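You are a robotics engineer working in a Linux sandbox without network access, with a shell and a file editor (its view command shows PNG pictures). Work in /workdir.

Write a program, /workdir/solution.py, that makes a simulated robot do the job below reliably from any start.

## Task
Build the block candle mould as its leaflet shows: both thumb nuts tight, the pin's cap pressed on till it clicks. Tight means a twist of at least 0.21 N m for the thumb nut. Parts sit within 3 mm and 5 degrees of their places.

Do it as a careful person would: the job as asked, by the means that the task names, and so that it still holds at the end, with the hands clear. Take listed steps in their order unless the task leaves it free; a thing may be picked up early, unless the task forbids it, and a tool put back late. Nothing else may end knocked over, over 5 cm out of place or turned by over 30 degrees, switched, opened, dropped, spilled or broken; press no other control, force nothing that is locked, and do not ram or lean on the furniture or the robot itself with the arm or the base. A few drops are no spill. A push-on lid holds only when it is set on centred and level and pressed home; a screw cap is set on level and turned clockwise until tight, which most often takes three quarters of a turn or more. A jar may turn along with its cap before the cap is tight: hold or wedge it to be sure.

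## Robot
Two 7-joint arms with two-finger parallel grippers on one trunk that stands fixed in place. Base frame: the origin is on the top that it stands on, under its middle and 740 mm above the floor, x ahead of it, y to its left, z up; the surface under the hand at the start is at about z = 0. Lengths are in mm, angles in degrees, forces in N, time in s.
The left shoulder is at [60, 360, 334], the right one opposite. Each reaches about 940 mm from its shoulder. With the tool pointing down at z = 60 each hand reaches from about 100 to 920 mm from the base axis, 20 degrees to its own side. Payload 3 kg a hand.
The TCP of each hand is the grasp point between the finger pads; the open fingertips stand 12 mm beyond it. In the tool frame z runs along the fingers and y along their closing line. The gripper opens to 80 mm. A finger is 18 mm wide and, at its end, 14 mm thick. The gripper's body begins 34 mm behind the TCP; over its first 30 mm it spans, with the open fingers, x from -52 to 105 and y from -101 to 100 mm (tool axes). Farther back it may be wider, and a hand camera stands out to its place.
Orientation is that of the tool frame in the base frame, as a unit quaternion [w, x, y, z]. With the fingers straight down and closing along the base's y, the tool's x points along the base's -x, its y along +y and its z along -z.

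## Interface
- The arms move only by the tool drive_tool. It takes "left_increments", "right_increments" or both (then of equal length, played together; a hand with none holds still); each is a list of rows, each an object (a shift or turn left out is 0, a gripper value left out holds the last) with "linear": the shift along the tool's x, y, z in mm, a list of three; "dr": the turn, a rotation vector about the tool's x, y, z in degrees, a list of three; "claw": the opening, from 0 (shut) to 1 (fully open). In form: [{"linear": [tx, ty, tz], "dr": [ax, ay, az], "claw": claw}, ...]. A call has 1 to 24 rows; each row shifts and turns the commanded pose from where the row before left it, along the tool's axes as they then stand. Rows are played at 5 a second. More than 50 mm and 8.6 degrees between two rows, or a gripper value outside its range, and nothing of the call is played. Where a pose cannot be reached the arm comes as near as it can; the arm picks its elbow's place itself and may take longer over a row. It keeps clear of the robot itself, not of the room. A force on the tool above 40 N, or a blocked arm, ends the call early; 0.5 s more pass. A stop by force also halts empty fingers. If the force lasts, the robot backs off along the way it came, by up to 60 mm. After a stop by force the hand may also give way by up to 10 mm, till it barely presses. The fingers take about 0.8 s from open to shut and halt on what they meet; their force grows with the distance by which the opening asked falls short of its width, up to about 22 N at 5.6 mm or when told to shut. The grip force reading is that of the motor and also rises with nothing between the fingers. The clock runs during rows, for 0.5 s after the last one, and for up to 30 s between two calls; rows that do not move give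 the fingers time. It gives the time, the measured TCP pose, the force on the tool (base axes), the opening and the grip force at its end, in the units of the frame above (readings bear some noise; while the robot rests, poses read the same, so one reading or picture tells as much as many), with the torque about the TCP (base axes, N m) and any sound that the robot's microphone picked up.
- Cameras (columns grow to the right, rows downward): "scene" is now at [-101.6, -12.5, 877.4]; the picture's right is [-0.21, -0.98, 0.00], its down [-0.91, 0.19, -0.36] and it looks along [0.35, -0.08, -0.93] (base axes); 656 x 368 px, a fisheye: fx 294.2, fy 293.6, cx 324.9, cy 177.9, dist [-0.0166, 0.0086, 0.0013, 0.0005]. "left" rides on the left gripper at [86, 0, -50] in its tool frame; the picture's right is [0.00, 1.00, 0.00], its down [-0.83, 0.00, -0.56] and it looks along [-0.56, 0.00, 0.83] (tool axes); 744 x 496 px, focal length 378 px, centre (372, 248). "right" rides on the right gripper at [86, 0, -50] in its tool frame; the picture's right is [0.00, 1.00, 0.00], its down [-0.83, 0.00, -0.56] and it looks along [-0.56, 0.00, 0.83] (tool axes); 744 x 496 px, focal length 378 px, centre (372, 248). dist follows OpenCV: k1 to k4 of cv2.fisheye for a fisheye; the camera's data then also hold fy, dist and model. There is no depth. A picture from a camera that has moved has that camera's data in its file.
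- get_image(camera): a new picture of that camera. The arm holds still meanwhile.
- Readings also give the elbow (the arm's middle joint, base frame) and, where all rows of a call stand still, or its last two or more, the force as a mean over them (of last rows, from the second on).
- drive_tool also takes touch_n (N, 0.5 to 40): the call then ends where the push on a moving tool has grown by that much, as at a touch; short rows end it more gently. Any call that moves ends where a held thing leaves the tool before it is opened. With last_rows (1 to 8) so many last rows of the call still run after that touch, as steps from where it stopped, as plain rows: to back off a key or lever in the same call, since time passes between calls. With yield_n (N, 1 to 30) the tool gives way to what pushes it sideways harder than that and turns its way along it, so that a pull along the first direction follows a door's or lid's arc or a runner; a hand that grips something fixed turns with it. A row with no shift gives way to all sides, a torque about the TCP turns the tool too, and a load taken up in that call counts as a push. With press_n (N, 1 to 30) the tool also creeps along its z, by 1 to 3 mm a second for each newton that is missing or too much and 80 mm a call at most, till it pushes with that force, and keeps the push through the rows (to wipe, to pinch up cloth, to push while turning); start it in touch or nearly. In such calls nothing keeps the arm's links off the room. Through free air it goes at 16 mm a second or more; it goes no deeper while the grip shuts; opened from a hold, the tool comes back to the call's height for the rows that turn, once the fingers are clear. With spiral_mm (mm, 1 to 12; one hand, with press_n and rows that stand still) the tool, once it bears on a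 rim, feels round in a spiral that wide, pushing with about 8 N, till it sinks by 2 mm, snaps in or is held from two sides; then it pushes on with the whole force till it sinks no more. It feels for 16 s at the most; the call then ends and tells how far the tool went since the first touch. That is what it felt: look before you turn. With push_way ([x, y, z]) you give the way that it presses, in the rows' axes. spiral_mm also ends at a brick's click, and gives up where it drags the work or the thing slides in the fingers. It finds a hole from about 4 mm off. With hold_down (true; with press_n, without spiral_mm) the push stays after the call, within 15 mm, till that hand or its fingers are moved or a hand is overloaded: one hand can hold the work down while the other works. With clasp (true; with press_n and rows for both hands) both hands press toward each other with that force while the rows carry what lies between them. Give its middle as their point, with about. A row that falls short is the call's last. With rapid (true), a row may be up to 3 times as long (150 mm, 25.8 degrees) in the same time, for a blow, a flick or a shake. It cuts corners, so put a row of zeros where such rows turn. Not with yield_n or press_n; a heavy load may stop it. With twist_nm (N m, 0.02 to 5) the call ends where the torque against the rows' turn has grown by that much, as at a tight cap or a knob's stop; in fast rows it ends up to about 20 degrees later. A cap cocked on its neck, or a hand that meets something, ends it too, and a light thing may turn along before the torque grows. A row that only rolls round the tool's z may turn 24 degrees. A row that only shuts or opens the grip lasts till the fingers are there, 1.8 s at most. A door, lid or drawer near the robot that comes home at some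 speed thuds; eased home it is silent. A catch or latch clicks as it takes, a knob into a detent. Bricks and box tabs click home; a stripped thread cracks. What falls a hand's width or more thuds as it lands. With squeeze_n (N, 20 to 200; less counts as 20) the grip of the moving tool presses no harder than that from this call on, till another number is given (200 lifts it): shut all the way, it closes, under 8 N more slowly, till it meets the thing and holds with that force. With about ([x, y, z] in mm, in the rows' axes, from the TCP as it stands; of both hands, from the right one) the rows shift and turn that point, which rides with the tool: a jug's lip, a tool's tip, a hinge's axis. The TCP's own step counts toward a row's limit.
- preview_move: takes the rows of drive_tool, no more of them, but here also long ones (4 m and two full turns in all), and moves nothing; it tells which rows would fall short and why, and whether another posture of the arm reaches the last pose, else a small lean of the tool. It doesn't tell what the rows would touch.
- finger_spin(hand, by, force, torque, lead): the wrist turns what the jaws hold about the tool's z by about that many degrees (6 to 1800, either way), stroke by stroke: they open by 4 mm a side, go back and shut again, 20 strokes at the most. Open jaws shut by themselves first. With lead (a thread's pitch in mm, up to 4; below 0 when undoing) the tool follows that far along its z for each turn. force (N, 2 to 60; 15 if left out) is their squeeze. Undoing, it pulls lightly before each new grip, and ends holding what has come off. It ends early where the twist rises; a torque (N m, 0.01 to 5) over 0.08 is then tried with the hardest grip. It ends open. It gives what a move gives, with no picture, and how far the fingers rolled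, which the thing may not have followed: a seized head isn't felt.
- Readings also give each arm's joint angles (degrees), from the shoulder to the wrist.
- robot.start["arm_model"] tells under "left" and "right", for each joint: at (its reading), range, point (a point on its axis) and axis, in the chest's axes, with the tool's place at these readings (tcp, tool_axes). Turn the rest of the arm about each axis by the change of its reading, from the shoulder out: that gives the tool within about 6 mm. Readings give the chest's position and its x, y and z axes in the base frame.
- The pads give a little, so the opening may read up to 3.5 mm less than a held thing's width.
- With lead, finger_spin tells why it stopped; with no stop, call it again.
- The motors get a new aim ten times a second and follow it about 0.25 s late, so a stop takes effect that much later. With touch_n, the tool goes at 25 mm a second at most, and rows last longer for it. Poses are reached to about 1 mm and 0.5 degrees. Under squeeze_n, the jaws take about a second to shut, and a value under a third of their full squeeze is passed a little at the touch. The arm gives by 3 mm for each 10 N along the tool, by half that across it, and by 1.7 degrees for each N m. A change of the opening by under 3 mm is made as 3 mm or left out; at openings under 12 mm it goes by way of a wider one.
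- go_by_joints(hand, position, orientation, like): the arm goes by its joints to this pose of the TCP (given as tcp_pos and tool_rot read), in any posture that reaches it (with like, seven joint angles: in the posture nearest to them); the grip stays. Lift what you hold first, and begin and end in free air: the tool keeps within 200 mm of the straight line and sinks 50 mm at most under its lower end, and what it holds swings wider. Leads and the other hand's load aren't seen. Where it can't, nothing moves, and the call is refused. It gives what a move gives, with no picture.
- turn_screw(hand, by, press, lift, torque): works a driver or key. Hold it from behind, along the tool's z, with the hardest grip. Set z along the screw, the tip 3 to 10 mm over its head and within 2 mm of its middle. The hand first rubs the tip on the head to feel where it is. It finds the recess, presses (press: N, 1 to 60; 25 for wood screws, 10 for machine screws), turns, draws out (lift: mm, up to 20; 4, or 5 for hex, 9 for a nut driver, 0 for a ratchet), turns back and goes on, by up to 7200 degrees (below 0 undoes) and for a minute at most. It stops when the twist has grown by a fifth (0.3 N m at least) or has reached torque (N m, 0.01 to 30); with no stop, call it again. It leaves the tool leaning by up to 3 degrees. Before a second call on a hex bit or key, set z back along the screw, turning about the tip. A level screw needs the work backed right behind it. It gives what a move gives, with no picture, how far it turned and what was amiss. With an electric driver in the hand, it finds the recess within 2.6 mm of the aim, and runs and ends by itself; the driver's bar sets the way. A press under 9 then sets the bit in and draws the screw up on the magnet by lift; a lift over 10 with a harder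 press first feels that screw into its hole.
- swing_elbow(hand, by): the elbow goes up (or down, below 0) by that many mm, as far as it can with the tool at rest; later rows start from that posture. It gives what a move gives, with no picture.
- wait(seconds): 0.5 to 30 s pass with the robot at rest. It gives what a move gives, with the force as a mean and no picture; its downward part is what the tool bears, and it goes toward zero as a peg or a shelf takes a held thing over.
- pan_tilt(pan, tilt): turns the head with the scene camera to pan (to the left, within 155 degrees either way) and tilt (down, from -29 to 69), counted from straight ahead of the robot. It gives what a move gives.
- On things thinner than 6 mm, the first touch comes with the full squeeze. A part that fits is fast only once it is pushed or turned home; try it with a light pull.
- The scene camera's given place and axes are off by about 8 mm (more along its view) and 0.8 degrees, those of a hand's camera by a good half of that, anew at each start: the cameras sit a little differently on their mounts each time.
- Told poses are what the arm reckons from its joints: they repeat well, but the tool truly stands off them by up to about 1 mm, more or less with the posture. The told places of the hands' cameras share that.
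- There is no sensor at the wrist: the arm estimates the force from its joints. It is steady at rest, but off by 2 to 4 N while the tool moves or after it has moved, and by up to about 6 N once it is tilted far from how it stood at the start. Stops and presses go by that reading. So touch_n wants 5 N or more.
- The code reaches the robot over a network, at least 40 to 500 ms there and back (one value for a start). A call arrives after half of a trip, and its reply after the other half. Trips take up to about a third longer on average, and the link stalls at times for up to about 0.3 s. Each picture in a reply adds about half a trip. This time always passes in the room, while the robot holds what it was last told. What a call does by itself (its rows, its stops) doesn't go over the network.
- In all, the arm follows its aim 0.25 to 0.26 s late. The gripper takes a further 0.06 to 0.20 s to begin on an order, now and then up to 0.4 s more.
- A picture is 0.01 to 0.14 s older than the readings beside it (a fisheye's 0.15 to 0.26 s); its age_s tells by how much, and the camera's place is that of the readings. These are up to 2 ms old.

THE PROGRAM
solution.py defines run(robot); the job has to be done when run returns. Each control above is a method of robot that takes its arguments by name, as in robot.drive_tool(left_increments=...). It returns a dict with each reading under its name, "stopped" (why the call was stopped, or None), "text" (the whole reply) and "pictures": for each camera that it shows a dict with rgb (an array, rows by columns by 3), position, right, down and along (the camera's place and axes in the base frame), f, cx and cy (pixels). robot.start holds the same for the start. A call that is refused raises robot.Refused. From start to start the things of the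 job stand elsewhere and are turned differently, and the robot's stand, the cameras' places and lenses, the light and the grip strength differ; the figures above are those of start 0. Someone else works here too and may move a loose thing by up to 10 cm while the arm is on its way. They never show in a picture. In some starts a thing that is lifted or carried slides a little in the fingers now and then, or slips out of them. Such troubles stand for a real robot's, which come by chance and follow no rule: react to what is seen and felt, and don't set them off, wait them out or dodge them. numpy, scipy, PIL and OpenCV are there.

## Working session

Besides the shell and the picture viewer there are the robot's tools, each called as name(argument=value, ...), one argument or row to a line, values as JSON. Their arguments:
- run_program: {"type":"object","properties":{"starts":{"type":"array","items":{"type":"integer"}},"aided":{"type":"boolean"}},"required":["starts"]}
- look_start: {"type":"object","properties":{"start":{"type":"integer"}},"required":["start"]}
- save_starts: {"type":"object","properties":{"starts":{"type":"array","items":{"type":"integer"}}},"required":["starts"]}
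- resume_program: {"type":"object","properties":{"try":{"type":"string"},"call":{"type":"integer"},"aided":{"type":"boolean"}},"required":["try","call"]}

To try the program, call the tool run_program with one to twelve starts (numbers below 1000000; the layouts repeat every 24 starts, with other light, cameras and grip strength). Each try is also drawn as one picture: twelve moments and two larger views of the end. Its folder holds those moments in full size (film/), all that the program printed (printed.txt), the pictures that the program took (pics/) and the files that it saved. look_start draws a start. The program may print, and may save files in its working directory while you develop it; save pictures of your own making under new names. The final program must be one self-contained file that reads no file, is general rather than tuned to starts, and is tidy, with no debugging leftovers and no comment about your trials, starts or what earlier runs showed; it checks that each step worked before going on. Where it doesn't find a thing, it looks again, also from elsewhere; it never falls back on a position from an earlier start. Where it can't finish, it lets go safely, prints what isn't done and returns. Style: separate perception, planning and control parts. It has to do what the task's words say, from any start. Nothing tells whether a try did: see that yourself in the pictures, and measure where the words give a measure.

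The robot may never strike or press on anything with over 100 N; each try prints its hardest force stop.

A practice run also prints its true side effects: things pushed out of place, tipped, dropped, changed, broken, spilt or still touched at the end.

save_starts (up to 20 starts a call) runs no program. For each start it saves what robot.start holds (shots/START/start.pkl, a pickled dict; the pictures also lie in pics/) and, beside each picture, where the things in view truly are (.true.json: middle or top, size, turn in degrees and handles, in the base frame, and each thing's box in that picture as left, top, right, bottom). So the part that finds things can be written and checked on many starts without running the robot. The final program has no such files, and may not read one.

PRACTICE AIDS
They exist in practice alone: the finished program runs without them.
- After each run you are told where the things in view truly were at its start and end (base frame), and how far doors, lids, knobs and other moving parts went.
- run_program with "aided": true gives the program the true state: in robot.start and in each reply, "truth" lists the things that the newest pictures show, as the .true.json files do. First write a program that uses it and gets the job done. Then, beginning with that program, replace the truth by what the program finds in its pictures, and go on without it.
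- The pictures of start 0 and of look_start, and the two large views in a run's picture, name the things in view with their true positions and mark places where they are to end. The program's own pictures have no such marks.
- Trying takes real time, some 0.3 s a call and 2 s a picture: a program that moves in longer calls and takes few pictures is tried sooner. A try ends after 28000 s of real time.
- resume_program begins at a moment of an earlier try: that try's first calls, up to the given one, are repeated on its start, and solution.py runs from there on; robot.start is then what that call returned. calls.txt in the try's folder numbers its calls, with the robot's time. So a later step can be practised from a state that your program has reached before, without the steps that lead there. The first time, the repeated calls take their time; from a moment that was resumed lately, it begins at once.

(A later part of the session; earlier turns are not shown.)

run_program(
  starts=[223,235,231,217],
  aided=true,
)

```text
start 223: the program ran to its end; ended at 2461 s after 1286 calls; force stops 0; side effects: none; picture: runs/053_start223/film.png
truly, at the start (base frame, mm): mould base middle [260.0, -130.0, 69.0], turned 27.0 degrees; mould pad middle [180.0, -280.0, 7.0], turned -99.0 degrees; corner post middle [319.0, 121.0, 55.0], turned -99.0 degrees; corner post middle [311.0, 72.0, 55.0], turned -99.0 degrees; corner post middle [270.0, 130.0, 55.0], turned -99.0 degrees; corner post middle [262.0, 80.0, 55.0], turned -99.0 degrees; fluted mould wall middle [217.0, 113.0, 48.0], turned -99.0 degrees; fluted mould wall middle [179.0, 119.0, 48.0], turned -99.0 degrees; smooth mould wall middle [142.0, 126.0, 48.0], turned -99.0 degrees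; smooth mould wall middle [104.0, 132.0, 48.0], turned -99.0 degrees; top frame middle [371.0, -338.0, 17.0], turned -91.0 degrees; centring bar middle [283.0, -337.0, 16.0], turned -91.0 degrees; thumb nut middle [236.0, -364.0, 7.0], turned -170.0 degrees; pin cap middle [410.0, -28.0, 8.0], turned 84.0 degrees; mould leaflet middle [584.0, -124.0, 133.0], turned -87.0 degrees; light switch rocker middle [735.0, -250.0, 453.0], turned to 7.0 degrees (shut -7.0, open 7.0)
truly, at the end (base frame, mm): mould base middle [197.0, -139.0, 69.0], turned 16.0 degrees; mould pad middle [197.0, -139.0, 24.0], turned -164.0 degrees; wick pin middle [197.0, -139.0, 85.0], turned 137.0 degrees; corner post middle [242.0, -163.0, 57.0], turned -164.0 degrees; corner post middle [172.0, -183.0, 57.0], turned -164.0 degrees; corner post middle [222.0, -94.0, 57.0], turned -74.0 degrees; corner post middle [153.0, -114.0, 57.0], turned -74.0 degrees; fluted mould wall middle [232.0, -128.0, 64.0], turned -74.0 degrees; fluted mould wall middle [162.0, -148.0, 64.0], turned -75.0 degrees; smooth mould wall middle [206.0, -173.0, 64.0], turned -164.0 degrees; smooth mould wall middle [187.0, -104.0, 64.0], turned 16.0 degrees; top frame middle [198.0, -138.0, 112.0], turned 16.0 degrees; centring bar middle [198.0, -139.0, 121.0], turned -164.0 degrees; thumb nut middle [122.0, -160.0, 138.0], turned -157.0 degrees; thumb nut middle [272.0, -117.0, 138.0], turned 22.0 degrees; pin cap middle [197.0, -139.0, 144.0], turned -14.0 degrees
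truly, parts that move: light switch rocker turns from -7 (shut) to 7 (open) degrees: 7 at the start, 7 to 7 on the way, 7 at the end
Trouble: the right arm was stopped: stopped (right hand): the held thing left the tool; the commanded pose is now the measured one.
The smooth wall is no longer in the fingers.
The smooth wall is found 4 mm from where it was thought to be, tilted by 0 degrees.
Trouble: the left hand was stopped: stopped in row 6 (left hand): the held thing left the tool; the commanded pose is now the measured one.
The nut is no longer in the fingers.
The nut is found 3 mm from where it was thought to be, tilted by 2 degrees.
Trouble: the left hand was stopped: stopped in row 4 (left hand): the held thing left the tool; the commanded pose is now the measured one.
The nut is no longer in the fingers.
The base is found 22 mm from where it was thought to be, tilted by 0 degrees.
The nut is found 19 mm from where it was thought to be, tilted by 1 degrees.
Trouble: the base is not seen where it should be.
The base is found 43 mm from where it was thought to be, tilted by 0 degrees.
The nut is found 5 mm from where it was thought to be, tilted by 0 degrees.
Trouble: the bar stopped 5 mm above its place.
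Trouble: the right arm was stopped: stopped (right hand): the held thing left the tool; the commanded pose is now the measured one.
The bar is no longer in the fingers.
The bar is found 204 mm from where it was thought to be, tilted by 3 degrees.
Trouble: the left hand was stopped: stopped in row 14 (left hand): the held thing left the tool; the commanded pose is now the measured one.
The nut is no longer in the fingers.
The nut is found 27 mm from where it was thought to be, tilted by 177 degrees.
The nut is found 4 mm from where it was thought to be, tilted by 89 degrees.
The mould is built.

start 235: the program ran to its end; ended at 1976 s after 1004 calls; force stops 0; side effects: none; picture: runs/053_start235/film.png
truly, at the start (base frame, mm): mould base middle [349.0, -123.0, 69.0], turned -29.0 degrees; mould pad middle [164.0, -139.0, 7.0], turned -25.0 degrees; corner post middle [330.0, 150.0, 55.0], turned -91.0 degrees; corner post middle [330.0, 100.0, 55.0], turned -91.0 degrees; corner post middle [280.0, 151.0, 55.0], turned -91.0 degrees; corner post middle [280.0, 101.0, 55.0], turned -91.0 degrees; fluted mould wall middle [230.0, 127.0, 48.0], turned -91.0 degrees; fluted mould wall middle [192.0, 127.0, 48.0], turned -91.0 degrees; smooth mould wall middle [154.0, 128.0, 48.0], turned -91.0 degrees; smooth mould wall middle [116.0, 128.0, 48.0], turned -91.0 degrees; top frame middle [402.0, -344.0, 17.0], turned -86.0 degrees; centring bar middle [315.0, -350.0, 16.0], turned -86.0 degrees; thumb nut middle [260.0, -415.0, 7.0], turned -135.0 degrees; thumb nut middle [185.0, -240.0, 7.0], turned 87.0 degrees; light switch rocker middle [785.0, -250.0, 453.0], turned to 7.0 degrees (shut -7.0, open 7.0); mould leaflet middle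 [618.0, -142.0, 133.0], turned -95.0 degrees
truly, at the end (base frame, mm): mould base middle [349.0, -124.0, 69.0], turned -29.0 degrees; mould pad middle [350.0, -124.0, 24.0], turned -119.0 degrees; wick pin middle [351.0, -124.0, 85.0], turned 129.0 degrees; corner post middle [398.0, -110.0, 57.0], turned 61.0 degrees; corner post middle [300.0, -138.0, 57.0], turned -29.0 degrees; corner post middle [335.0, -76.0, 57.0], turned -29.0 degrees; corner post middle [363.0, -173.0, 57.0], turned -28.0 degrees; fluted mould wall middle [381.0, -141.0, 64.0], turned -119.0 degrees; fluted mould wall middle [318.0, -107.0, 64.0], turned -120.0 degrees; smooth mould wall middle [367.0, -93.0, 64.0], turned 151.0 degrees; smooth mould wall middle [331.0, -155.0, 64.0], turned 150.0 degrees; top frame middle [350.0, -124.0, 112.0], turned 151.0 degrees; centring bar middle [350.0, -124.0, 121.0], turned -29.0 degrees; thumb nut middle [233.0, -442.0, 7.0], turned -128.0 degrees; thumb nut middle [417.0, -162.0, 138.0], turned 90.0 degrees; pin cap middle [351.0, -124.0, 144.0], turned 22.0 degrees
truly, parts that move: light switch rocker turns from -7 (shut) to 7 (open) degrees: 7 at the start, 7 to 7 on the way, 7 at the end
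Trouble: the right hand was stopped: stopped in row 3 (right hand): the force on the tool changed by as much as was asked; the commanded pose now lies on the row's line, as far along as the tool got.
Trouble: the base is not seen where it should be.
The base is found 1 mm from where it was thought to be, tilted by 0 degrees.
Trouble: the right hand was stopped: stopped in row 10 (right hand): the force on the tool changed by as much as was asked; the commanded pose now lies on the row's line, as far along as the tool got.
Trouble: the right arm was stopped: stopped (right hand): the held thing left the tool; the commanded pose is now the measured one.
The bar is no longer in the fingers.
The nut is found 40 mm from where it was thought to be, tilted by 0 degrees.
The bar is found 57 mm from where it was thought to be, tilted by 0 degrees.
Trouble: neither arm has a way to take the nut to its place.
Trouble: neither arm has a way to take the nut to its place.
Trouble: neither arm has a way to take the nut to its place.
Not done: the nut is not in its place.

start 231: the program ran to its end; ended at 1982 s after 1121 calls; force stops 0; side effects: none; picture: runs/053_start231/film.png
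truly, at the start (base frame, mm): mould base middle [326.0, -393.0, 69.0], turned -131.0 degrees; wick pin middle [415.0, -224.0, 64.0], turned 90.0 degrees; corner post middle [441.0, -122.0, 55.0], turned -90.0 degrees; corner post middle [440.0, -172.0, 55.0], turned -90.0 degrees; corner post middle [391.0, -122.0, 55.0], turned -90.0 degrees; corner post middle [390.0, -172.0, 55.0], turned -90.0 degrees; fluted mould wall middle [340.0, -147.0, 48.0], turned -90.0 degrees; fluted mould wall middle [302.0, -147.0, 48.0], turned -90.0 degrees; smooth mould wall middle [264.0, -147.0, 48.0], turned -90.0 degrees; smooth mould wall middle [226.0, -147.0, 48.0], turned -90.0 degrees; top frame middle [434.0, -652.0, 17.0], turned -92.0 degrees; centring bar middle [346.0, -649.0, 16.0], turned -92.0 degrees; mould leaflet middle [615.0, -412.0, 133.0], turned -94.0 degrees; frame rest middle [408.0, -651.0, 6.0], turned -92.0 degrees; puzzle leaflet middle [604.0, 190.0, 133.0], turned -90.0 degrees; white interlocking candle middle [405.0, -52.0, 17.0], turned -85.0 degrees
truly, at the end (base frame, mm): mould base middle [358.0, -410.0, 69.0], turned -131.0 degrees; mould pad middle [359.0, -410.0, 24.0], turned -41.0 degrees; wick pin middle [359.0, -410.0, 85.0], turned -71.0 degrees; corner post middle [361.0, -462.0, 57.0], turned 139.0 degrees; corner post middle [409.0, -406.0, 57.0], turned -131.0 degrees; corner post middle [355.0, -359.0, 57.0], turned -41.0 degrees; corner post middle [307.0, -415.0, 57.0], turned 139.0 degrees; fluted mould wall middle [381.0, -383.0, 64.0], turned 139.0 degrees; fluted mould wall middle [334.0, -439.0, 64.0], turned -40.0 degrees; smooth mould wall middle [385.0, -434.0, 64.0], turned -131.0 degrees; smooth mould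 wall middle [331.0, -387.0, 64.0], turned -131.0 degrees; top frame middle [359.0, -410.0, 112.0], turned -131.0 degrees; centring bar middle [358.0, -411.0, 121.0], turned 49.0 degrees; thumb nut middle [409.0, -351.0, 138.0], turned 35.0 degrees; thumb nut middle [307.0, -469.0, 138.0], turned -158.0 degrees; pin cap middle [359.0, -410.0, 144.0], turned 117.0 degrees
truly, parts that move: light switch rocker turns from -7 (shut) to 7 (open) degrees: 7 at the start, 7 to 7 on the way, 7 at the end
Trouble: the fingers closed to 43 mm on the pad.
Trouble: the right hand was stopped: stopped in row 7 (right hand): the held thing left the tool; the commanded pose is now the measured one.
The smooth wall is no longer in the fingers.
The smooth wall is found 2 mm from where it was thought to be, tilted by 1 degrees.
Trouble: the right hand was stopped: stopped in row 6 (right hand): the held thing left the tool; the commanded pose is now the measured one.
The nut is no longer in the fingers.
The nut is found 1 mm from where it was thought to be, tilted by 1 degrees.
Trouble: the right hand was stopped: stopped in row 6 (right hand): the held thing left the tool; the commanded pose is now the measured one.
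The nut is no longer in the fingers.
The nut is found 6 mm from where it was thought to be, tilted by 2 degrees.
Trouble: the right arm was stopped: stopped (right hand): the held thing left the tool; the commanded pose is now the measured one.
The bar is no longer in the fingers.
The nut is found 5 mm from where it was thought to be, tilted by 0 degrees.
The bar is found 9 mm from where it was thought to be, tilted by 0 degrees.
The mould is built.

start 217: the program ran to its end; ended at 1188 s after 632 calls; force stops 0; side effects: none; picture: runs/053_start217/film.png
truly, at the start (base frame, mm): mould base middle [382.0, -413.0, 69.0], turned -43.0 degrees; wick pin middle [378.0, -266.0, 64.0], turned 88.0 degrees; corner post middle [407.0, -165.0, 55.0], turned -92.0 degrees; corner post middle [405.0, -215.0, 55.0], turned -92.0 degrees; corner post middle [357.0, -163.0, 55.0], turned -92.0 degrees; corner post middle [355.0, -213.0, 55.0], turned -92.0 degrees; fluted mould wall middle [306.0, -186.0, 48.0], turned -92.0 degrees; fluted mould wall middle [268.0, -184.0, 48.0], turned -92.0 degrees; smooth mould wall middle [230.0, -183.0, 48.0], turned -92.0 degrees; smooth mould wall middle [192.0, -181.0, 48.0], turned -92.0 degrees; top frame middle [410.0, -628.0, 17.0], turned -88.0 degrees; centring bar middle [322.0, -631.0, 16.0], turned -88.0 degrees; frame rest middle [384.0, -629.0, 6.0], turned -88.0 degrees; mould leaflet middle [630.0, -443.0, 133.0], turned -87.0 degrees; white interlocking candle middle [405.0, -52.0, 17.0], turned -85.0 degrees; puzzle leaflet middle [604.0, 190.0, 133.0], turned -90.0 degrees
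truly, at the end (base frame, mm): mould base middle [382.0, -413.0, 69.0], turned -43.0 degrees; mould pad middle [383.0, -413.0, 24.0], turned 47.0 degrees; wick pin middle [383.0, -414.0, 85.0], turned -111.0 degrees; corner post middle [433.0, -412.0, 57.0], turned -43.0 degrees; corner post middle [380.0, -362.0, 57.0], turned -133.0 degrees; corner post middle [383.0, -464.0, 57.0], turned -43.0 degrees; corner post middle [331.0, -415.0, 57.0], turned 137.0 degrees; fluted mould wall middle [355.0, -390.0, 64.0], turned -133.0 degrees; fluted mould wall middle [407.0, -438.0, 64.0], turned -133.0 degrees; smooth mould wall middle [407.0, -387.0, 64.0], turned -43.0 degrees; smooth mould wall middle [182.0, -180.0, 20.0], turned -84.0 degrees; top frame middle [410.0, -628.0, 17.0], turned -88.0 degrees; centring bar middle [322.0, -631.0, 16.0], turned -88.0 degrees; thumb nut middle [273.0, -584.0, 7.0], turned 79.0 degrees; thumb nut middle [206.0, -608.0, 7.0], turned -65.0 degrees; pin cap middle [226.0, -550.0, 8.0], turned 4.0 degrees
truly, parts that move: light switch rocker turns from -7 (shut) to 7 (open) degrees: 7 at the start, 7 to 7 on the way, 7 at the end
Trouble: the right hand was stopped: stopped in row 4 (right hand): the held thing left the tool; the commanded pose is now the measured one.
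The pad is no longer in the fingers.
The pad is found 31 mm from where it was thought to be, tilted by 0 degrees.
Trouble: there is no free way for the right arm.
Trouble: there is no free way for the right arm.
Trouble: the right hand was stopped: stopped in row 5 (right hand): the held thing left the tool; the commanded pose is now the measured one.
The smooth wall is no longer in the fingers.
The smooth wall is found 9 mm from where it was thought to be, tilted by 87 degrees.
Trouble: the right hand was stopped: stopped in row 8 (right hand): the force on the tool changed by as much as was asked; the commanded pose now lies on the row's line, as far along as the tool got.
Trouble: the right hand was stopped: stopped in row 8 (right hand): the force on the tool changed by as much as was asked; the commanded pose now lies on the row's line, as far along as the tool got.
Trouble: the right hand was stopped: stopped in row 8 (right hand): the force on the tool changed by as much as was asked; the commanded pose now lies on the row's line, as far along as the tool got.
Trouble: the right hand was stopped: stopped in row 8 (right hand): the force on the tool changed by as much as was asked; the commanded pose now lies on the row's line, as far along as the tool got.
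Trouble: the right hand was stopped: stopped in row 8 (right hand): the force on the tool changed by as much as was asked; the commanded pose now lies on the row's line, as far along as the tool got.
Trouble: the right hand was stopped: stopped in row 8 (right hand): the force on the tool changed by as much as was asked; the commanded pose now lies on the row's line, as far along as the tool got.
Giving up: one step has failed too often.
Not done: the smooth wall is not in its place, the frame is not in its place, the bar is not in its place, the nut is not in its place, the nut is not in its place, the cap is not in its place.
```

```bash
cd /workdir && grep -n "^##\|^MOVE\|SEEK\|RAKE\|INJECT" runs/053_start217/log.txt | tail -40; tail -60 runs/053_start217/log.txt | cut -c1-220
```

```text
55:MOVE pad right at [-15.     0.    20.39] lean 30 drop 0 cost 4.1 to [ 382.42 -413.31   17.  ] base
77:## Trouble: the right hand was stopped: stopped in row 4 (right hand): the held thing left the tool; the commanded pose is now the measured one.
78:## The pad is no longer in the fingers.
128:  SEEK pad [  55.9 -578.3   -0.5   -0.7   -0.1  119.8] 0.99 None [0.97, 0.98, 0.99, 0.99]
129:## The pad is found 31 mm from where it was thought to be, tilted by 0 degrees.
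130:MOVE pad right at [ 0.   15.   20.39] lean 30 drop 0 cost 3.8 to [ 381.59 -412.83   17.29] base
194:MOVE pin right at [  0.   0. 110.] lean 0 drop 0 cost 1.4 to [ 382.57 -413.51   26.27] base
263:MOVE post right at [ 0.  0. 89.] lean 0 drop 0 cost 0.9 to [ 433.36 -412.04    7.53] base
294:## Trouble: there is no free way for the right arm.
295:MOVE post right at [ 0.  0. 89.] lean 0 drop 0 cost 1.8 to [ 433.36 -412.04    7.53] base
296:## Trouble: there is no free way for the right arm.
297:MOVE post right at [ 0.  0. 89.] lean 0 drop 0 cost 3.0 to [ 433.36 -412.04    7.53] base
338:MOVE post right at [ 0.  0. 89.] lean 0 drop 0 cost 1.6 to [ 380.9  -361.93    7.46] base
408:MOVE post left at [ 0.    0.   90.61] lean 12 drop 0 cost 4.4 to [ 331.46 -414.46    7.29] base
512:MOVE post right at [ 0.  0. 89.] lean 0 drop 0 cost 1.1 to [ 382.71 -464.54    6.51] base
584:MOVE fluted wall right at [ 0.    0.   84.61] lean 12 drop 17 cost 2.8 to [ 356.44 -388.2    21.44] base
664:MOVE fluted wall right at [ 0.    0.   84.61] lean 12 drop 17 cost 2.8 to [ 408.55 -438.02   21.17] base
737:MOVE smooth wall right at [ 0.    0.   85.68] lean 25 drop 17 cost 3.9 to [ 407.31 -386.74   21.1 ] base
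810:MOVE smooth wall right at [ 0.  0. 86.] lean 38 drop 28 cost 5.1 to [ 357.68 -439.22   20.61] base
832:## Trouble: the right hand was stopped: stopped in row 5 (right hand): the held thing left the tool; the commanded pose is now the measured one.
833:## The smooth wall is no longer in the fingers.
887:  SEEK smooth wall [ 139.9 -183.6   19.6   67.    69.9   77.9] 0.73 None [0.72, 0.73, 0.74, 0.74]
888:## The smooth wall is found 9 mm from where it was thought to be, tilted by 87 degrees.
889:MOVE smooth wall right at [ 0.   13.59 83.7 ] lean 41 drop 22 cost 2.9 to [ 357.   -438.88   21.68] base
905:## Trouble: the right hand was stopped: stopped in row 8 (right hand): the force on the tool changed by as much as was asked; the commanded pose now lies on the row's line, as far along as the tool got.
924:MOVE smooth wall right at [ 0.   13.78 83.56] lean 53 drop 22 cost 3.0 to [ 356.62 -438.98   21.46] base
940:## Trouble: the right hand was stopped: stopped in row 8 (right hand): the force on the tool changed by as much as was asked; the commanded pose now lies on the row's line, as far along as the tool got.
959:MOVE smooth wall right at [-0.   13.94 83.55] lean 68 drop 22 cost 3.6 to [ 356.73 -439.14   21.66] base
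976:## Trouble: the right hand was stopped: stopped in row 8 (right hand): the force on the tool changed by as much as was asked; the commanded pose now lies on the row's line, as far along as the tool got.
996:MOVE smooth wall right at [-0.   14.4  83.61] lean 42 drop 22 cost 4.7 to [ 356.48 -438.82   21.85] base
1012:## Trouble: the right hand was stopped: stopped in row 8 (right hand): the force on the tool changed by as much as was asked; the commanded pose now lies on the row's line, as far along as the tool got.
1032:MOVE smooth wall right at [ 0.   13.78 83.52] lean 53 drop 22 cost 4.8 to [ 356.68 -439.09   21.36] base
1049:## Trouble: the right hand was stopped: stopped in row 8 (right hand): the force on the tool changed by as much as was asked; the commanded pose now lies on the row's line, as far along as the tool got.
1069:MOVE smooth wall right at [ 0.   13.14 83.52] lean 68 drop 22 cost 5.5 to [ 356.87 -439.01   21.37] base
1090:## Trouble: the right hand was stopped: stopped in row 8 (right hand): the force on the tool changed by as much as was asked; the commanded pose now lies on the row's line, as far along as the tool got.
1091:## Giving up: one step has failed too often.
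1098:## Not done: the smooth wall is not in its place, the frame is not in its place, the bar is not in its place, the nut is not in its place, the nut is not in its place, the cap is not in its place.
597 1120s drive r 21  p [ 221.3 -177.3  100.9] z [-0.57 -0.02] F [-0.4 -1.5  0.3] M [ 0.22 -0.02 -0.13] w 76.9 [ 59  -4 -22 165  24  51  10]  
598 image right
   track 343 fluted wall [596, 598] d [-0.41 -1.46 -0.28  0.96 -0.43 -0.09] z 18.1 sup 0.76 140
   track 344 fluted wall [596, 598] d [-0.24 -1.48 -0.13  2.06 -0.45 -2.93] z 18.1 sup 0.83 140
599 1122s drive r 5  p [ 221.3 -177.9   59.2] z [-0.57 -0.01] F [-0.6 -2.4  0.6] M [ 0.3  -0.11  0.  ] w 76.9   
600 image right
   track 345 fluted wall [596, 598, 600] d [-0.32 -1.77 -0.12  1.55 -0.53 -0.37] z 17.8 sup 0.79 210
   track 346 fluted wall [596, 598, 600] d [-0.18 -2.18 -0.2   1.12 -0.48 -2.6 ] z 17.4 sup 0.84 210
601 1126s drive r 8 {'touch_n': 9} p [ 221.7 -177.5   36. ] z [-0.58 -0.01] F [-0.9  0.1  3.9] M [ 0.14 -0.33  0.01] w 76.6 [ 59  12 -18 161  38  43  -4] stopped in row 8 (right hand): the force on the tool changed by as
## Trouble: the right hand was stopped: stopped in row 8 (right hand): the force on the tool changed by as much as was asked; the commanded pose now lies on the row's line, as far along as the tool got.
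602 1128s drive r 6  p [ 221.8 -178.2   60.1] z [-0.58 -0.01] F [ 1.2  0.2 -1.8] M [0.18 0.15 0.15] w 76.9   
603 1129s drive r 5  p [ 221.7 -177.4  100.4] z [-0.58 -0.01] F [-0.2 -0.2 -2.5] M [ 0.34  0.14 -0.05] w 76.9   
604 1133s drive r 13  p [ 221.7 -174.8  329.9] z [-0.58 -0.02] F [ 1.6 -0.5 -1.6] M [ 0.21  0.23 -0.06] w 76.9 [ 52 -38 -17 152  12  92  32]  
605 1134s drive r 2  p [ 222.3 -177.2  328.8] z [-0.57 -0.01] F [0.  0.3 0.3] M [ 0.08 -0.09  0.08] w 76.9   
606 1136s go_by r 0  p [ 392.  -430.9  508.5] z [-0.56 -0.  ] F [ 0.5 -0.6 -0.3] M [ 0.01 -0.13  0.09] w 76.9 [ -4 -16  -4 108  -6 122  -9]  
607 1137s drive r 1  p [ 391.9 -430.5  508.4] z [-0.56 -0.  ] F [ 0.2 -0.4 -0.4] M [-0.01 -0.16  0.1 ] w 76.9   
608 image right
609 1140s go_by r 0  p [391.4 -60.5 508.6] z [-0.56 -0.  ] F [ 1.3 -1.4 -0.9] M [ 0.17  0.1  -0.1 ] w 76.9 [ 13  -2  19  94  20 116  36]  
610 1140s drive r 1  p [391.4 -60.9 508.5] z [-0.56  0.  ] F [ 1.1 -1.4  0.3] M [ 0.16  0.02 -0.11] w 76.9   
611 image right
   track 347 base [608, 611] d [ 0.89  0.23  0.38 -0.01  0.02 -0.01] z 0.4 sup 0.88 846
   track 348 rack [608, 611] d [-0.79  1.35  0.1  -0.    0.   -0.05] z 0.1 sup 0.88 543
   track 349 frame [608, 611] d [ 0.07 -0.04 -0.65 -0.    0.   -0.06] z 11.3 sup 0.93 486
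   track 350 bar [608, 611] d [ 0.17 -0.02 -0.3  -0.    0.   -0.05] z 11.7 sup 0.96 251
   track 351 nut [608, 611] d [ 0.14  0.18 -0.46 -0.    0.    0.  ] z -0.5 sup 0.9 143
   track 352 nut [608, 611] d [ 0.15  0.11 -0.54 -0.    0.    0.  ] z -0.5 sup 0.95 145
   track 353 cap [608, 611] d [ 0.09  0.11 -0.34 -0.    0.   -0.  ] z -0.3 sup 1.0 97
   track 354 fluted wall [608, 611] d [ 0.07 -0.49  0.06  0.64 -0.33 -0.17] z 19.1 sup 0.78 234
   track 355 fluted wall [608, 611] d [ 0.24 -0.27 -0.02  1.71 -0.55 -0.67] z 19.3 sup 0.78 234
MOVE smooth wall right at [ 0.   13.14 83.52] lean 68 drop 22 cost 5.5 to [ 356.87 -439.01   21.37] base
612 1150s drive r 2  p [391.4 -60.9 508.5] z [-0.56  0.  ] F [ 0.8 -1.5  0.2] M [ 0.16  0.   -0.12] w 76.9   
613 1152s go_by r 0  p [358.2 -33.8 457.2] z [-0.8   0.01] F [0.4 0.2 0.2] M [ 0.07 -0.07 -0.02] w 76.9 [ 46   5 -14  98  32 122  22]  
614 1154s go_by r 0  p [314.2  -2.5 430.2] z [-0.9   0.01] F [ 0.4  0.5 -0.5] M [ 0.15 -0.05 -0.13] w 76.9 [ 81  10 -48 103  43 126   9]  
615 1156s go_by r 0  p [299.7 -47.7 285.5] z [-0.77 -0.04] F [0.1 1.8 1. ] M [ 0.02 -0.22  0.06] w 76.9 [119  30 -89 123  43 112   4]  
616 1158s go_by r 0  p [ 282.  -109.1  330.2] z [-0.35  0.02] F [ 0.6  0.  -1.8] M [0.1  0.22 0.03] w 76.9 [ 152   56 -125  142   45  102   -4]  
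617 1159s drive r 1  p [ 282.5 -108.7  329.9] z [-0.34  0.02] F [ 0.6  0.2 -0.3] M [ 0.08  0.14 -0.07] w 76.9   
618 preview_move every row is in reach
619 image right
   track 356 fluted wall [619] d [ 0.02 -0.23 -0.47  0.1  -0.34  0.04] z 19.3 sup 0.73 99
   track 357 fluted wall [619] d [-0.31 -1.16 -1.    4.54 -0.91 -0.16] z 18.4 sup 0.9 94
  MOVED smooth wall [-0.31 -1.16 -1.    4.54 -0.91 -0.16]
620 1165s drive r 22  p [ 285.3 -112.3   88.8] z [-0.35  0.02] F [ 0.4 -1.3  1.5] M [0.1  0.   0.06] w 76.9 [134  53 -83 152  72  75 -16]  
621 image right
   track 358 fluted wall [619, 621] d [ 0.13  0.54 -0.38 -0.95  0.04 -0.4 ] z 20.1 sup 0.82 153
   track 359 fluted wall [619, 621] d [-0.11 -1.08 -0.25 -2.42  0.27 -0.59] z 18.5 sup 0.88 153
622 1168s drive r 10  p [ 223.  -179.4   57.2] z [-0.35  0.02] F [-0.3 -0.9 -0.8] M [0.29 0.13 0.08] w 76.9 [143  51 -81 166  81  70 -22]  
623 image right
   track 360 fluted wall [619, 621, 623] d [-0.1  -0.09  0.34 -1.65  0.31 -0.4 ] z 19.5 sup 0.76 221
   track 361 fluted wall [619, 621, 623] d [-0.1  -0.98  0.37 -2.59  0.35 -0.21] z 18.6 sup 0.78 223
624 1172s drive r 8 {'touch_n': 9} p [ 222.2 -178.5   35.3] z [-0.35  0.01] F [ 0.3 -0.9 -0.6] M [ 0.29 -0.13  0.  ] w 76.9 [138  52 -74 164  86  69 -24] stopped in row 8 (right hand): the force on the tool changed by as
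## Trouble: the right hand was stopped: stopped in row 8 (right hand): the force on the tool changed by as much as was asked; the commanded pose now lies on the row's line, as far along as the tool got.
## Giving up: one step has failed too often.
625 1174s drive r 6  p [ 222.3 -178.5   60.4] z [-0.35  0.02] F [-0.1 -1.7 -2.6] M [ 0.08  0.09 -0.11] w 76.9   
626 1177s drive r 10  p [ 281.5 -109.7  100. ] z [-0.35  0.02] F [-1.2 -1.1 -2.1] M [ 0.11 -0.27 -0.11] w 76.9 [136  52 -86 152  71  76 -15]  
627 1180s drive r 13  p [ 281.9 -109.7  328.2] z [-0.35  0.01] F [-1.6  0.6 -4.5] M [ 0.03 -0.1   0.08] w 76.9 [ 150   58 -124  142   46  104   -6]  
628 1183s go_by r 0  p [ 373.5 -308.   291.7] z [-0.78  0.12] F [-1.   0.8  0.6] M [ 0.12 -0.09  0.03] w 76.9 [ 97  24 -99 129  20 110 -11]  
629 1185s go_by r 0  p [ 353.2 -557.9  371.1] z [-0.64  0.39] F [ 0.1  0.  -1.1] M [ 0.17  0.1  -0.11] w 76.9 [ 42 -10 -72 117  -6 115 -15]  
630 1188s go_by r 0  p [ 226.6 -669.6  501. ] z [-0.06  0.01] F [ 1.5 -1.  -1.4] M [ 0.12  0.15 -0.02] w 76.9 [-19 -42 -28 126 -20  95 -12]  
## Not done: the smooth wall is not in its place, the frame is not in its place, the bar is not in its place, the nut is not in its place, the nut is not in its place, the cap is not in its place.
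cpu 238 wall 1221 clock 1188
```

View /workdir/runs/053_start217/film.png

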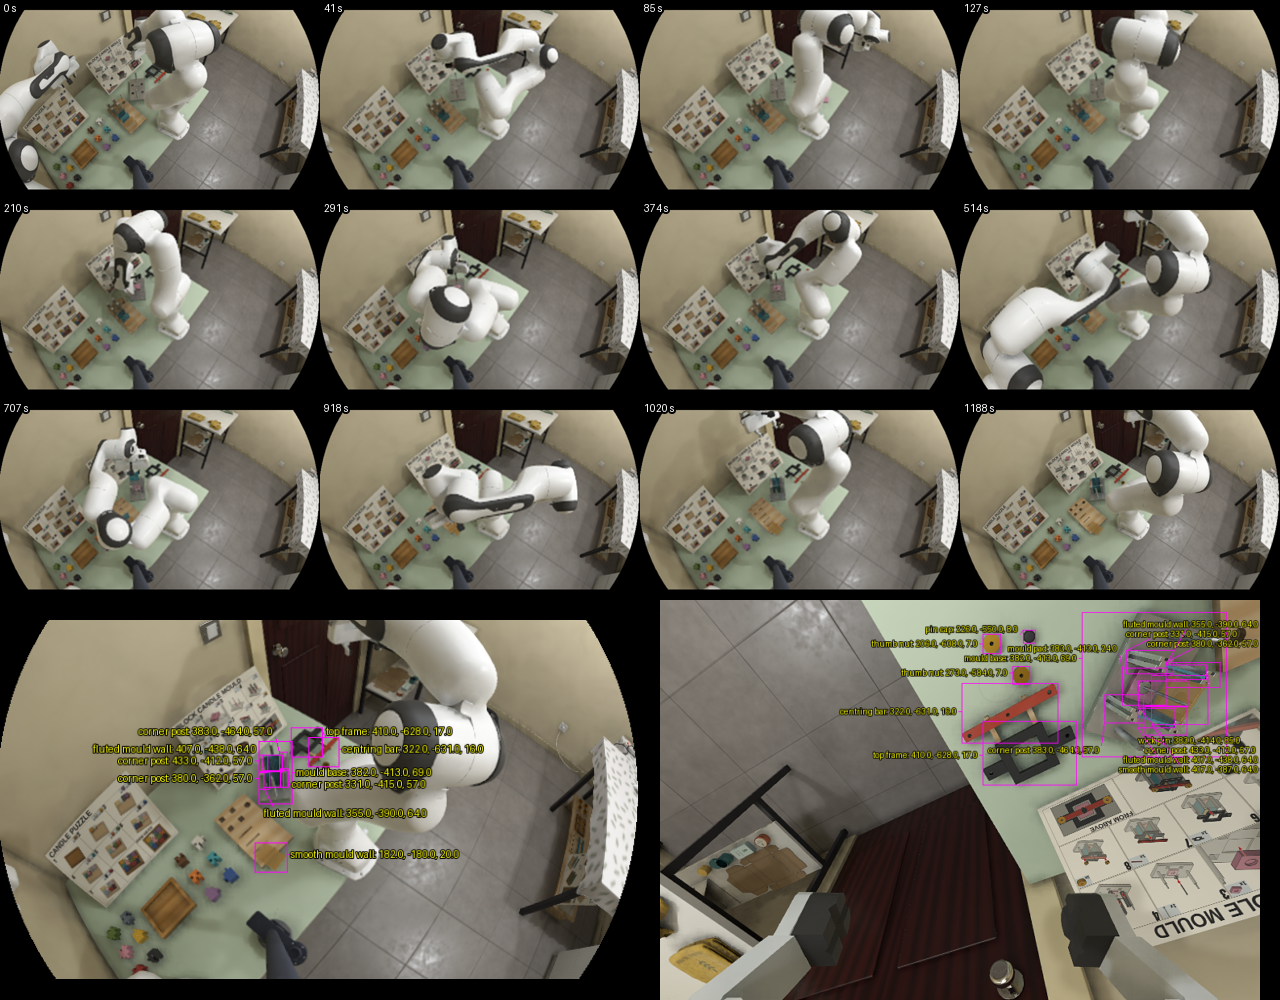

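```bash
cd /workdir && cat dev/ev.py; sed -n 889,906p runs/053_start217/log.txt | cut -c1-250; sed -n 924,941p runs/053_start217/log.txt | cut -c1-250; python3 dev/ev.py runs/053_start217 1 0 358 360 344 346
```

```text
exec(open('/workdir/dev/env.py').read())
KINDS = {k.name: k for k in (BASE, RACK, REST, LEAFLET, PAD, PIN, POST, FLUTED_WALL, SMOOTH_WALL, FRAME, BAR, NUT, CAP)}
def rd(x): return x if '/' in x else sorted(glob.glob(f'/workdir/runs/{x}*'))[0]
def events(d): return pickle.load(open(rd(d)+'/events.pkl','rb'))['ev']
def evview(d,v):
    n,k,tool,mount,op=v
    if isinstance(k,str):
        f=sorted(glob.glob(f'{rd(d)}/pics/*_{k}.png'))[(n-3)//3][:-4]; j=json.load(open(f+'.json')); j['rgb']=cv2.imread(f+'.png')[:,:,::-1]
    else: j=dict(f=k[0],cx=k[1],cy=k[2],rgb=cv2.imread(f'{rd(d)}/v{n}.png')[:,:,::-1])
    return View(j,tool,mount,op)
if __name__=='__main__' and sys.argv[0].endswith('ev.py'):
    import os; os.system('rm -f /workdir/tmp/m.png')
    # ev.py run scale half  ids(a+b)...
    d=sys.argv[1]; E=events(d); sc=float(sys.argv[2]); h=int(sys.argv[3]); ims=[]
    for a in sys.argv[4:]:
        es=[E[int(i)] for i in a.split('+')]; v=evview(d,es[0]['views'][-1]); e=es[-1]
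        c=e['pose'][:3,3] if e['pivot'] is None else e['pivot'][:3,3]
        ims.append(draw(v,[(KINDS[x['name']].shape,x['pose']) for x in es],sc,(c,h) if h else None,e['blockers'] if len(es)==1 else ()))
    grid(ims,min(len(ims),max(1,int(1600//ims[0].shape[1]))))
MOVE smooth wall right at [ 0.   13.59 83.7 ] lean 41 drop 22 cost 2.9 to [ 357.   -438.88   21.68] base
513 957s drive r 2  p [280.2 -60.  273.4] z [-0.48 -0.66] F [ 1.8 -0.8  0.4] M [ 0.23  0.04 -0.18] w 76.9   
514 959s go_by r 0  p [ 222.2 -175.8  329.8] z [-0.72 -0.03] F [ 1.  -1.9 -0.5] M [ 0.21  0.25 -0.15] w 76.9 [ 32 -28  -1 148  20 102  20]  
515 960s drive r 1  p [ 222.3 -175.7  329.8] z [-0.72 -0.04] F [ 0.9 -1.8 -0.7] M [ 0.21  0.26 -0.14] w 76.9   
516 preview_move every row is in reach
517 image right
   track 285 fluted wall [517] d [-0.12 -0.16 -0.59  0.06 -0.22  0.01] z 19.4 sup 0.91 70
518 965s drive r 21  p [ 220.8 -178.8   99.8] z [-0.72 -0.03] F [-1.2 -0.7  1.5] M [ 0.07 -0.21 -0.16] w 76.9 [ 32   4   2 158  25  62   6]  
519 966s drive r 2  p [ 220.9 -177.4  102.1] z [-0.72 -0.04] F [ 0.  -2.7 -1.2] M [ 0.29  0.07 -0.19] w 76.9   
520 image right
   track 286 fluted wall [517, 520] d [-0.09 -1.76 -0.66  1.14 -0.61 -0.15] z 17.8 sup 0.88 140
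521 968s drive r 5  p [ 221.8 -177.8   58.2] z [-0.72 -0.04] F [ 0.1 -1.2  1.4] M [ 0.2  -0.06 -0.32] w 76.9   
522 image right
   track 287 fluted wall [517, 520, 522] d [-0.12 -1.9  -0.91  1.29 -0.67 -0.32] z 17.6 sup 0.82 210
   track 288 fluted wall [517, 520, 522] d [-0.1  -1.62 -0.75  1.81 -0.56 -2.  ] z 17.9 sup 0.87 210
523 972s drive r 8 {'touch_n': 9} p [ 221.1 -177.1   35.7] z [-0.72 -0.04] F [ 2.8 -1.5  0.4] M [ 0.21  0.11 -0.14] w 76.9 [ 32  17   3 155  28  53   2] stopped in row 8 (right hand): the force on the tool changed by as much as was asked; the command
## Trouble: the right hand was stopped: stopped in row 8 (right hand): the force on the tool changed by as much as was asked; the commanded pose now lies on the row's line, as far along as the tool got.
524 974s drive r 6  p [ 220.7 -177.5   62.4] z [-0.72 -0.04] F [ 1.4  0.7 -1.6] M [ 0.07  0.04 -0.14] w 76.9   
MOVE smooth wall right at [ 0.   13.78 83.56] lean 53 drop 22 cost 3.0 to [ 356.62 -438.98   21.46] base
533 993s drive r 2  p [391.1 -61.7 509.1] z [-0.56 -0.  ] F [ 1.  -1.2 -0.6] M [ 0.19  0.   -0.07] w 76.9   
534 997s go_by r 0  p [ 222.5 -175.3  330.1] z [-0.57 -0.01] F [ 0.6  1.3 -0.6] M [-0.15 -0.06 -0.08] w 76.9 [ 34 -36   0 152  18  94  23]  
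535 998s drive r 1  p [ 222.5 -175.4  330.2] z [-0.57 -0.01] F [ 0.8  1.3 -0.4] M [-0.15 -0.05 -0.07] w 76.9   
536 preview_move every row is in reach
537 image right
   track 298 fluted wall [537] d [ 0.04 -0.29 -0.35  0.12 -0.27  0.03] z 19.3 sup 0.89 70
538 1003s drive r 21  p [ 221.1 -179.2  100.8] z [-0.57 -0.01] F [-0.5  0.2  0.8] M [-0.01 -0.29  0.08] w 76.9 [ 35  -4   3 165  26  52   8]  
539 1004s drive r 2  p [ 220.5 -177.2  101.8] z [-0.58 -0.02] F [-0.8  0.1 -0.2] M [ 0.09 -0.19 -0.04] w 76.9   
540 image right
   track 299 fluted wall [537, 540] d [-0.38 -2.16 -0.62  0.65 -0.31 -0.16] z 17.4 sup 0.9 140
541 1006s drive r 5  p [ 220.6 -177.6   58.9] z [-0.57 -0.02] F [ 0.  -0.4  0.3] M [ 0.13 -0.04  0.05] w 76.9   
542 image right
   track 300 fluted wall [537, 540, 542] d [-0.26 -1.61 -0.55  1.31 -0.53 -0.35] z 17.9 sup 0.83 210
   track 301 fluted wall [537, 540, 542] d [-0.16 -1.33 -0.52  1.98 -0.47 -2.29] z 18.2 sup 0.9 210
543 1010s drive r 8 {'touch_n': 9} p [ 221.5 -177.3   36.2] z [-0.58 -0.01] F [-0.8 -0.5  2.8] M [ 0.09 -0.19 -0.22] w 76.9 [ 35  12   4 162  32  41   1] stopped in row 8 (right hand): the force on the tool changed by as much as was asked; the comman
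## Trouble: the right hand was stopped: stopped in row 8 (right hand): the force on the tool changed by as much as was asked; the commanded pose now lies on the row's line, as far along as the tool got.
544 1012s drive r 6  p [ 221.4 -177.4   60.7] z [-0.58 -0.01] F [0.  0.7 0.5] M [-0.06 -0.02  0.03] w 76.9   
```

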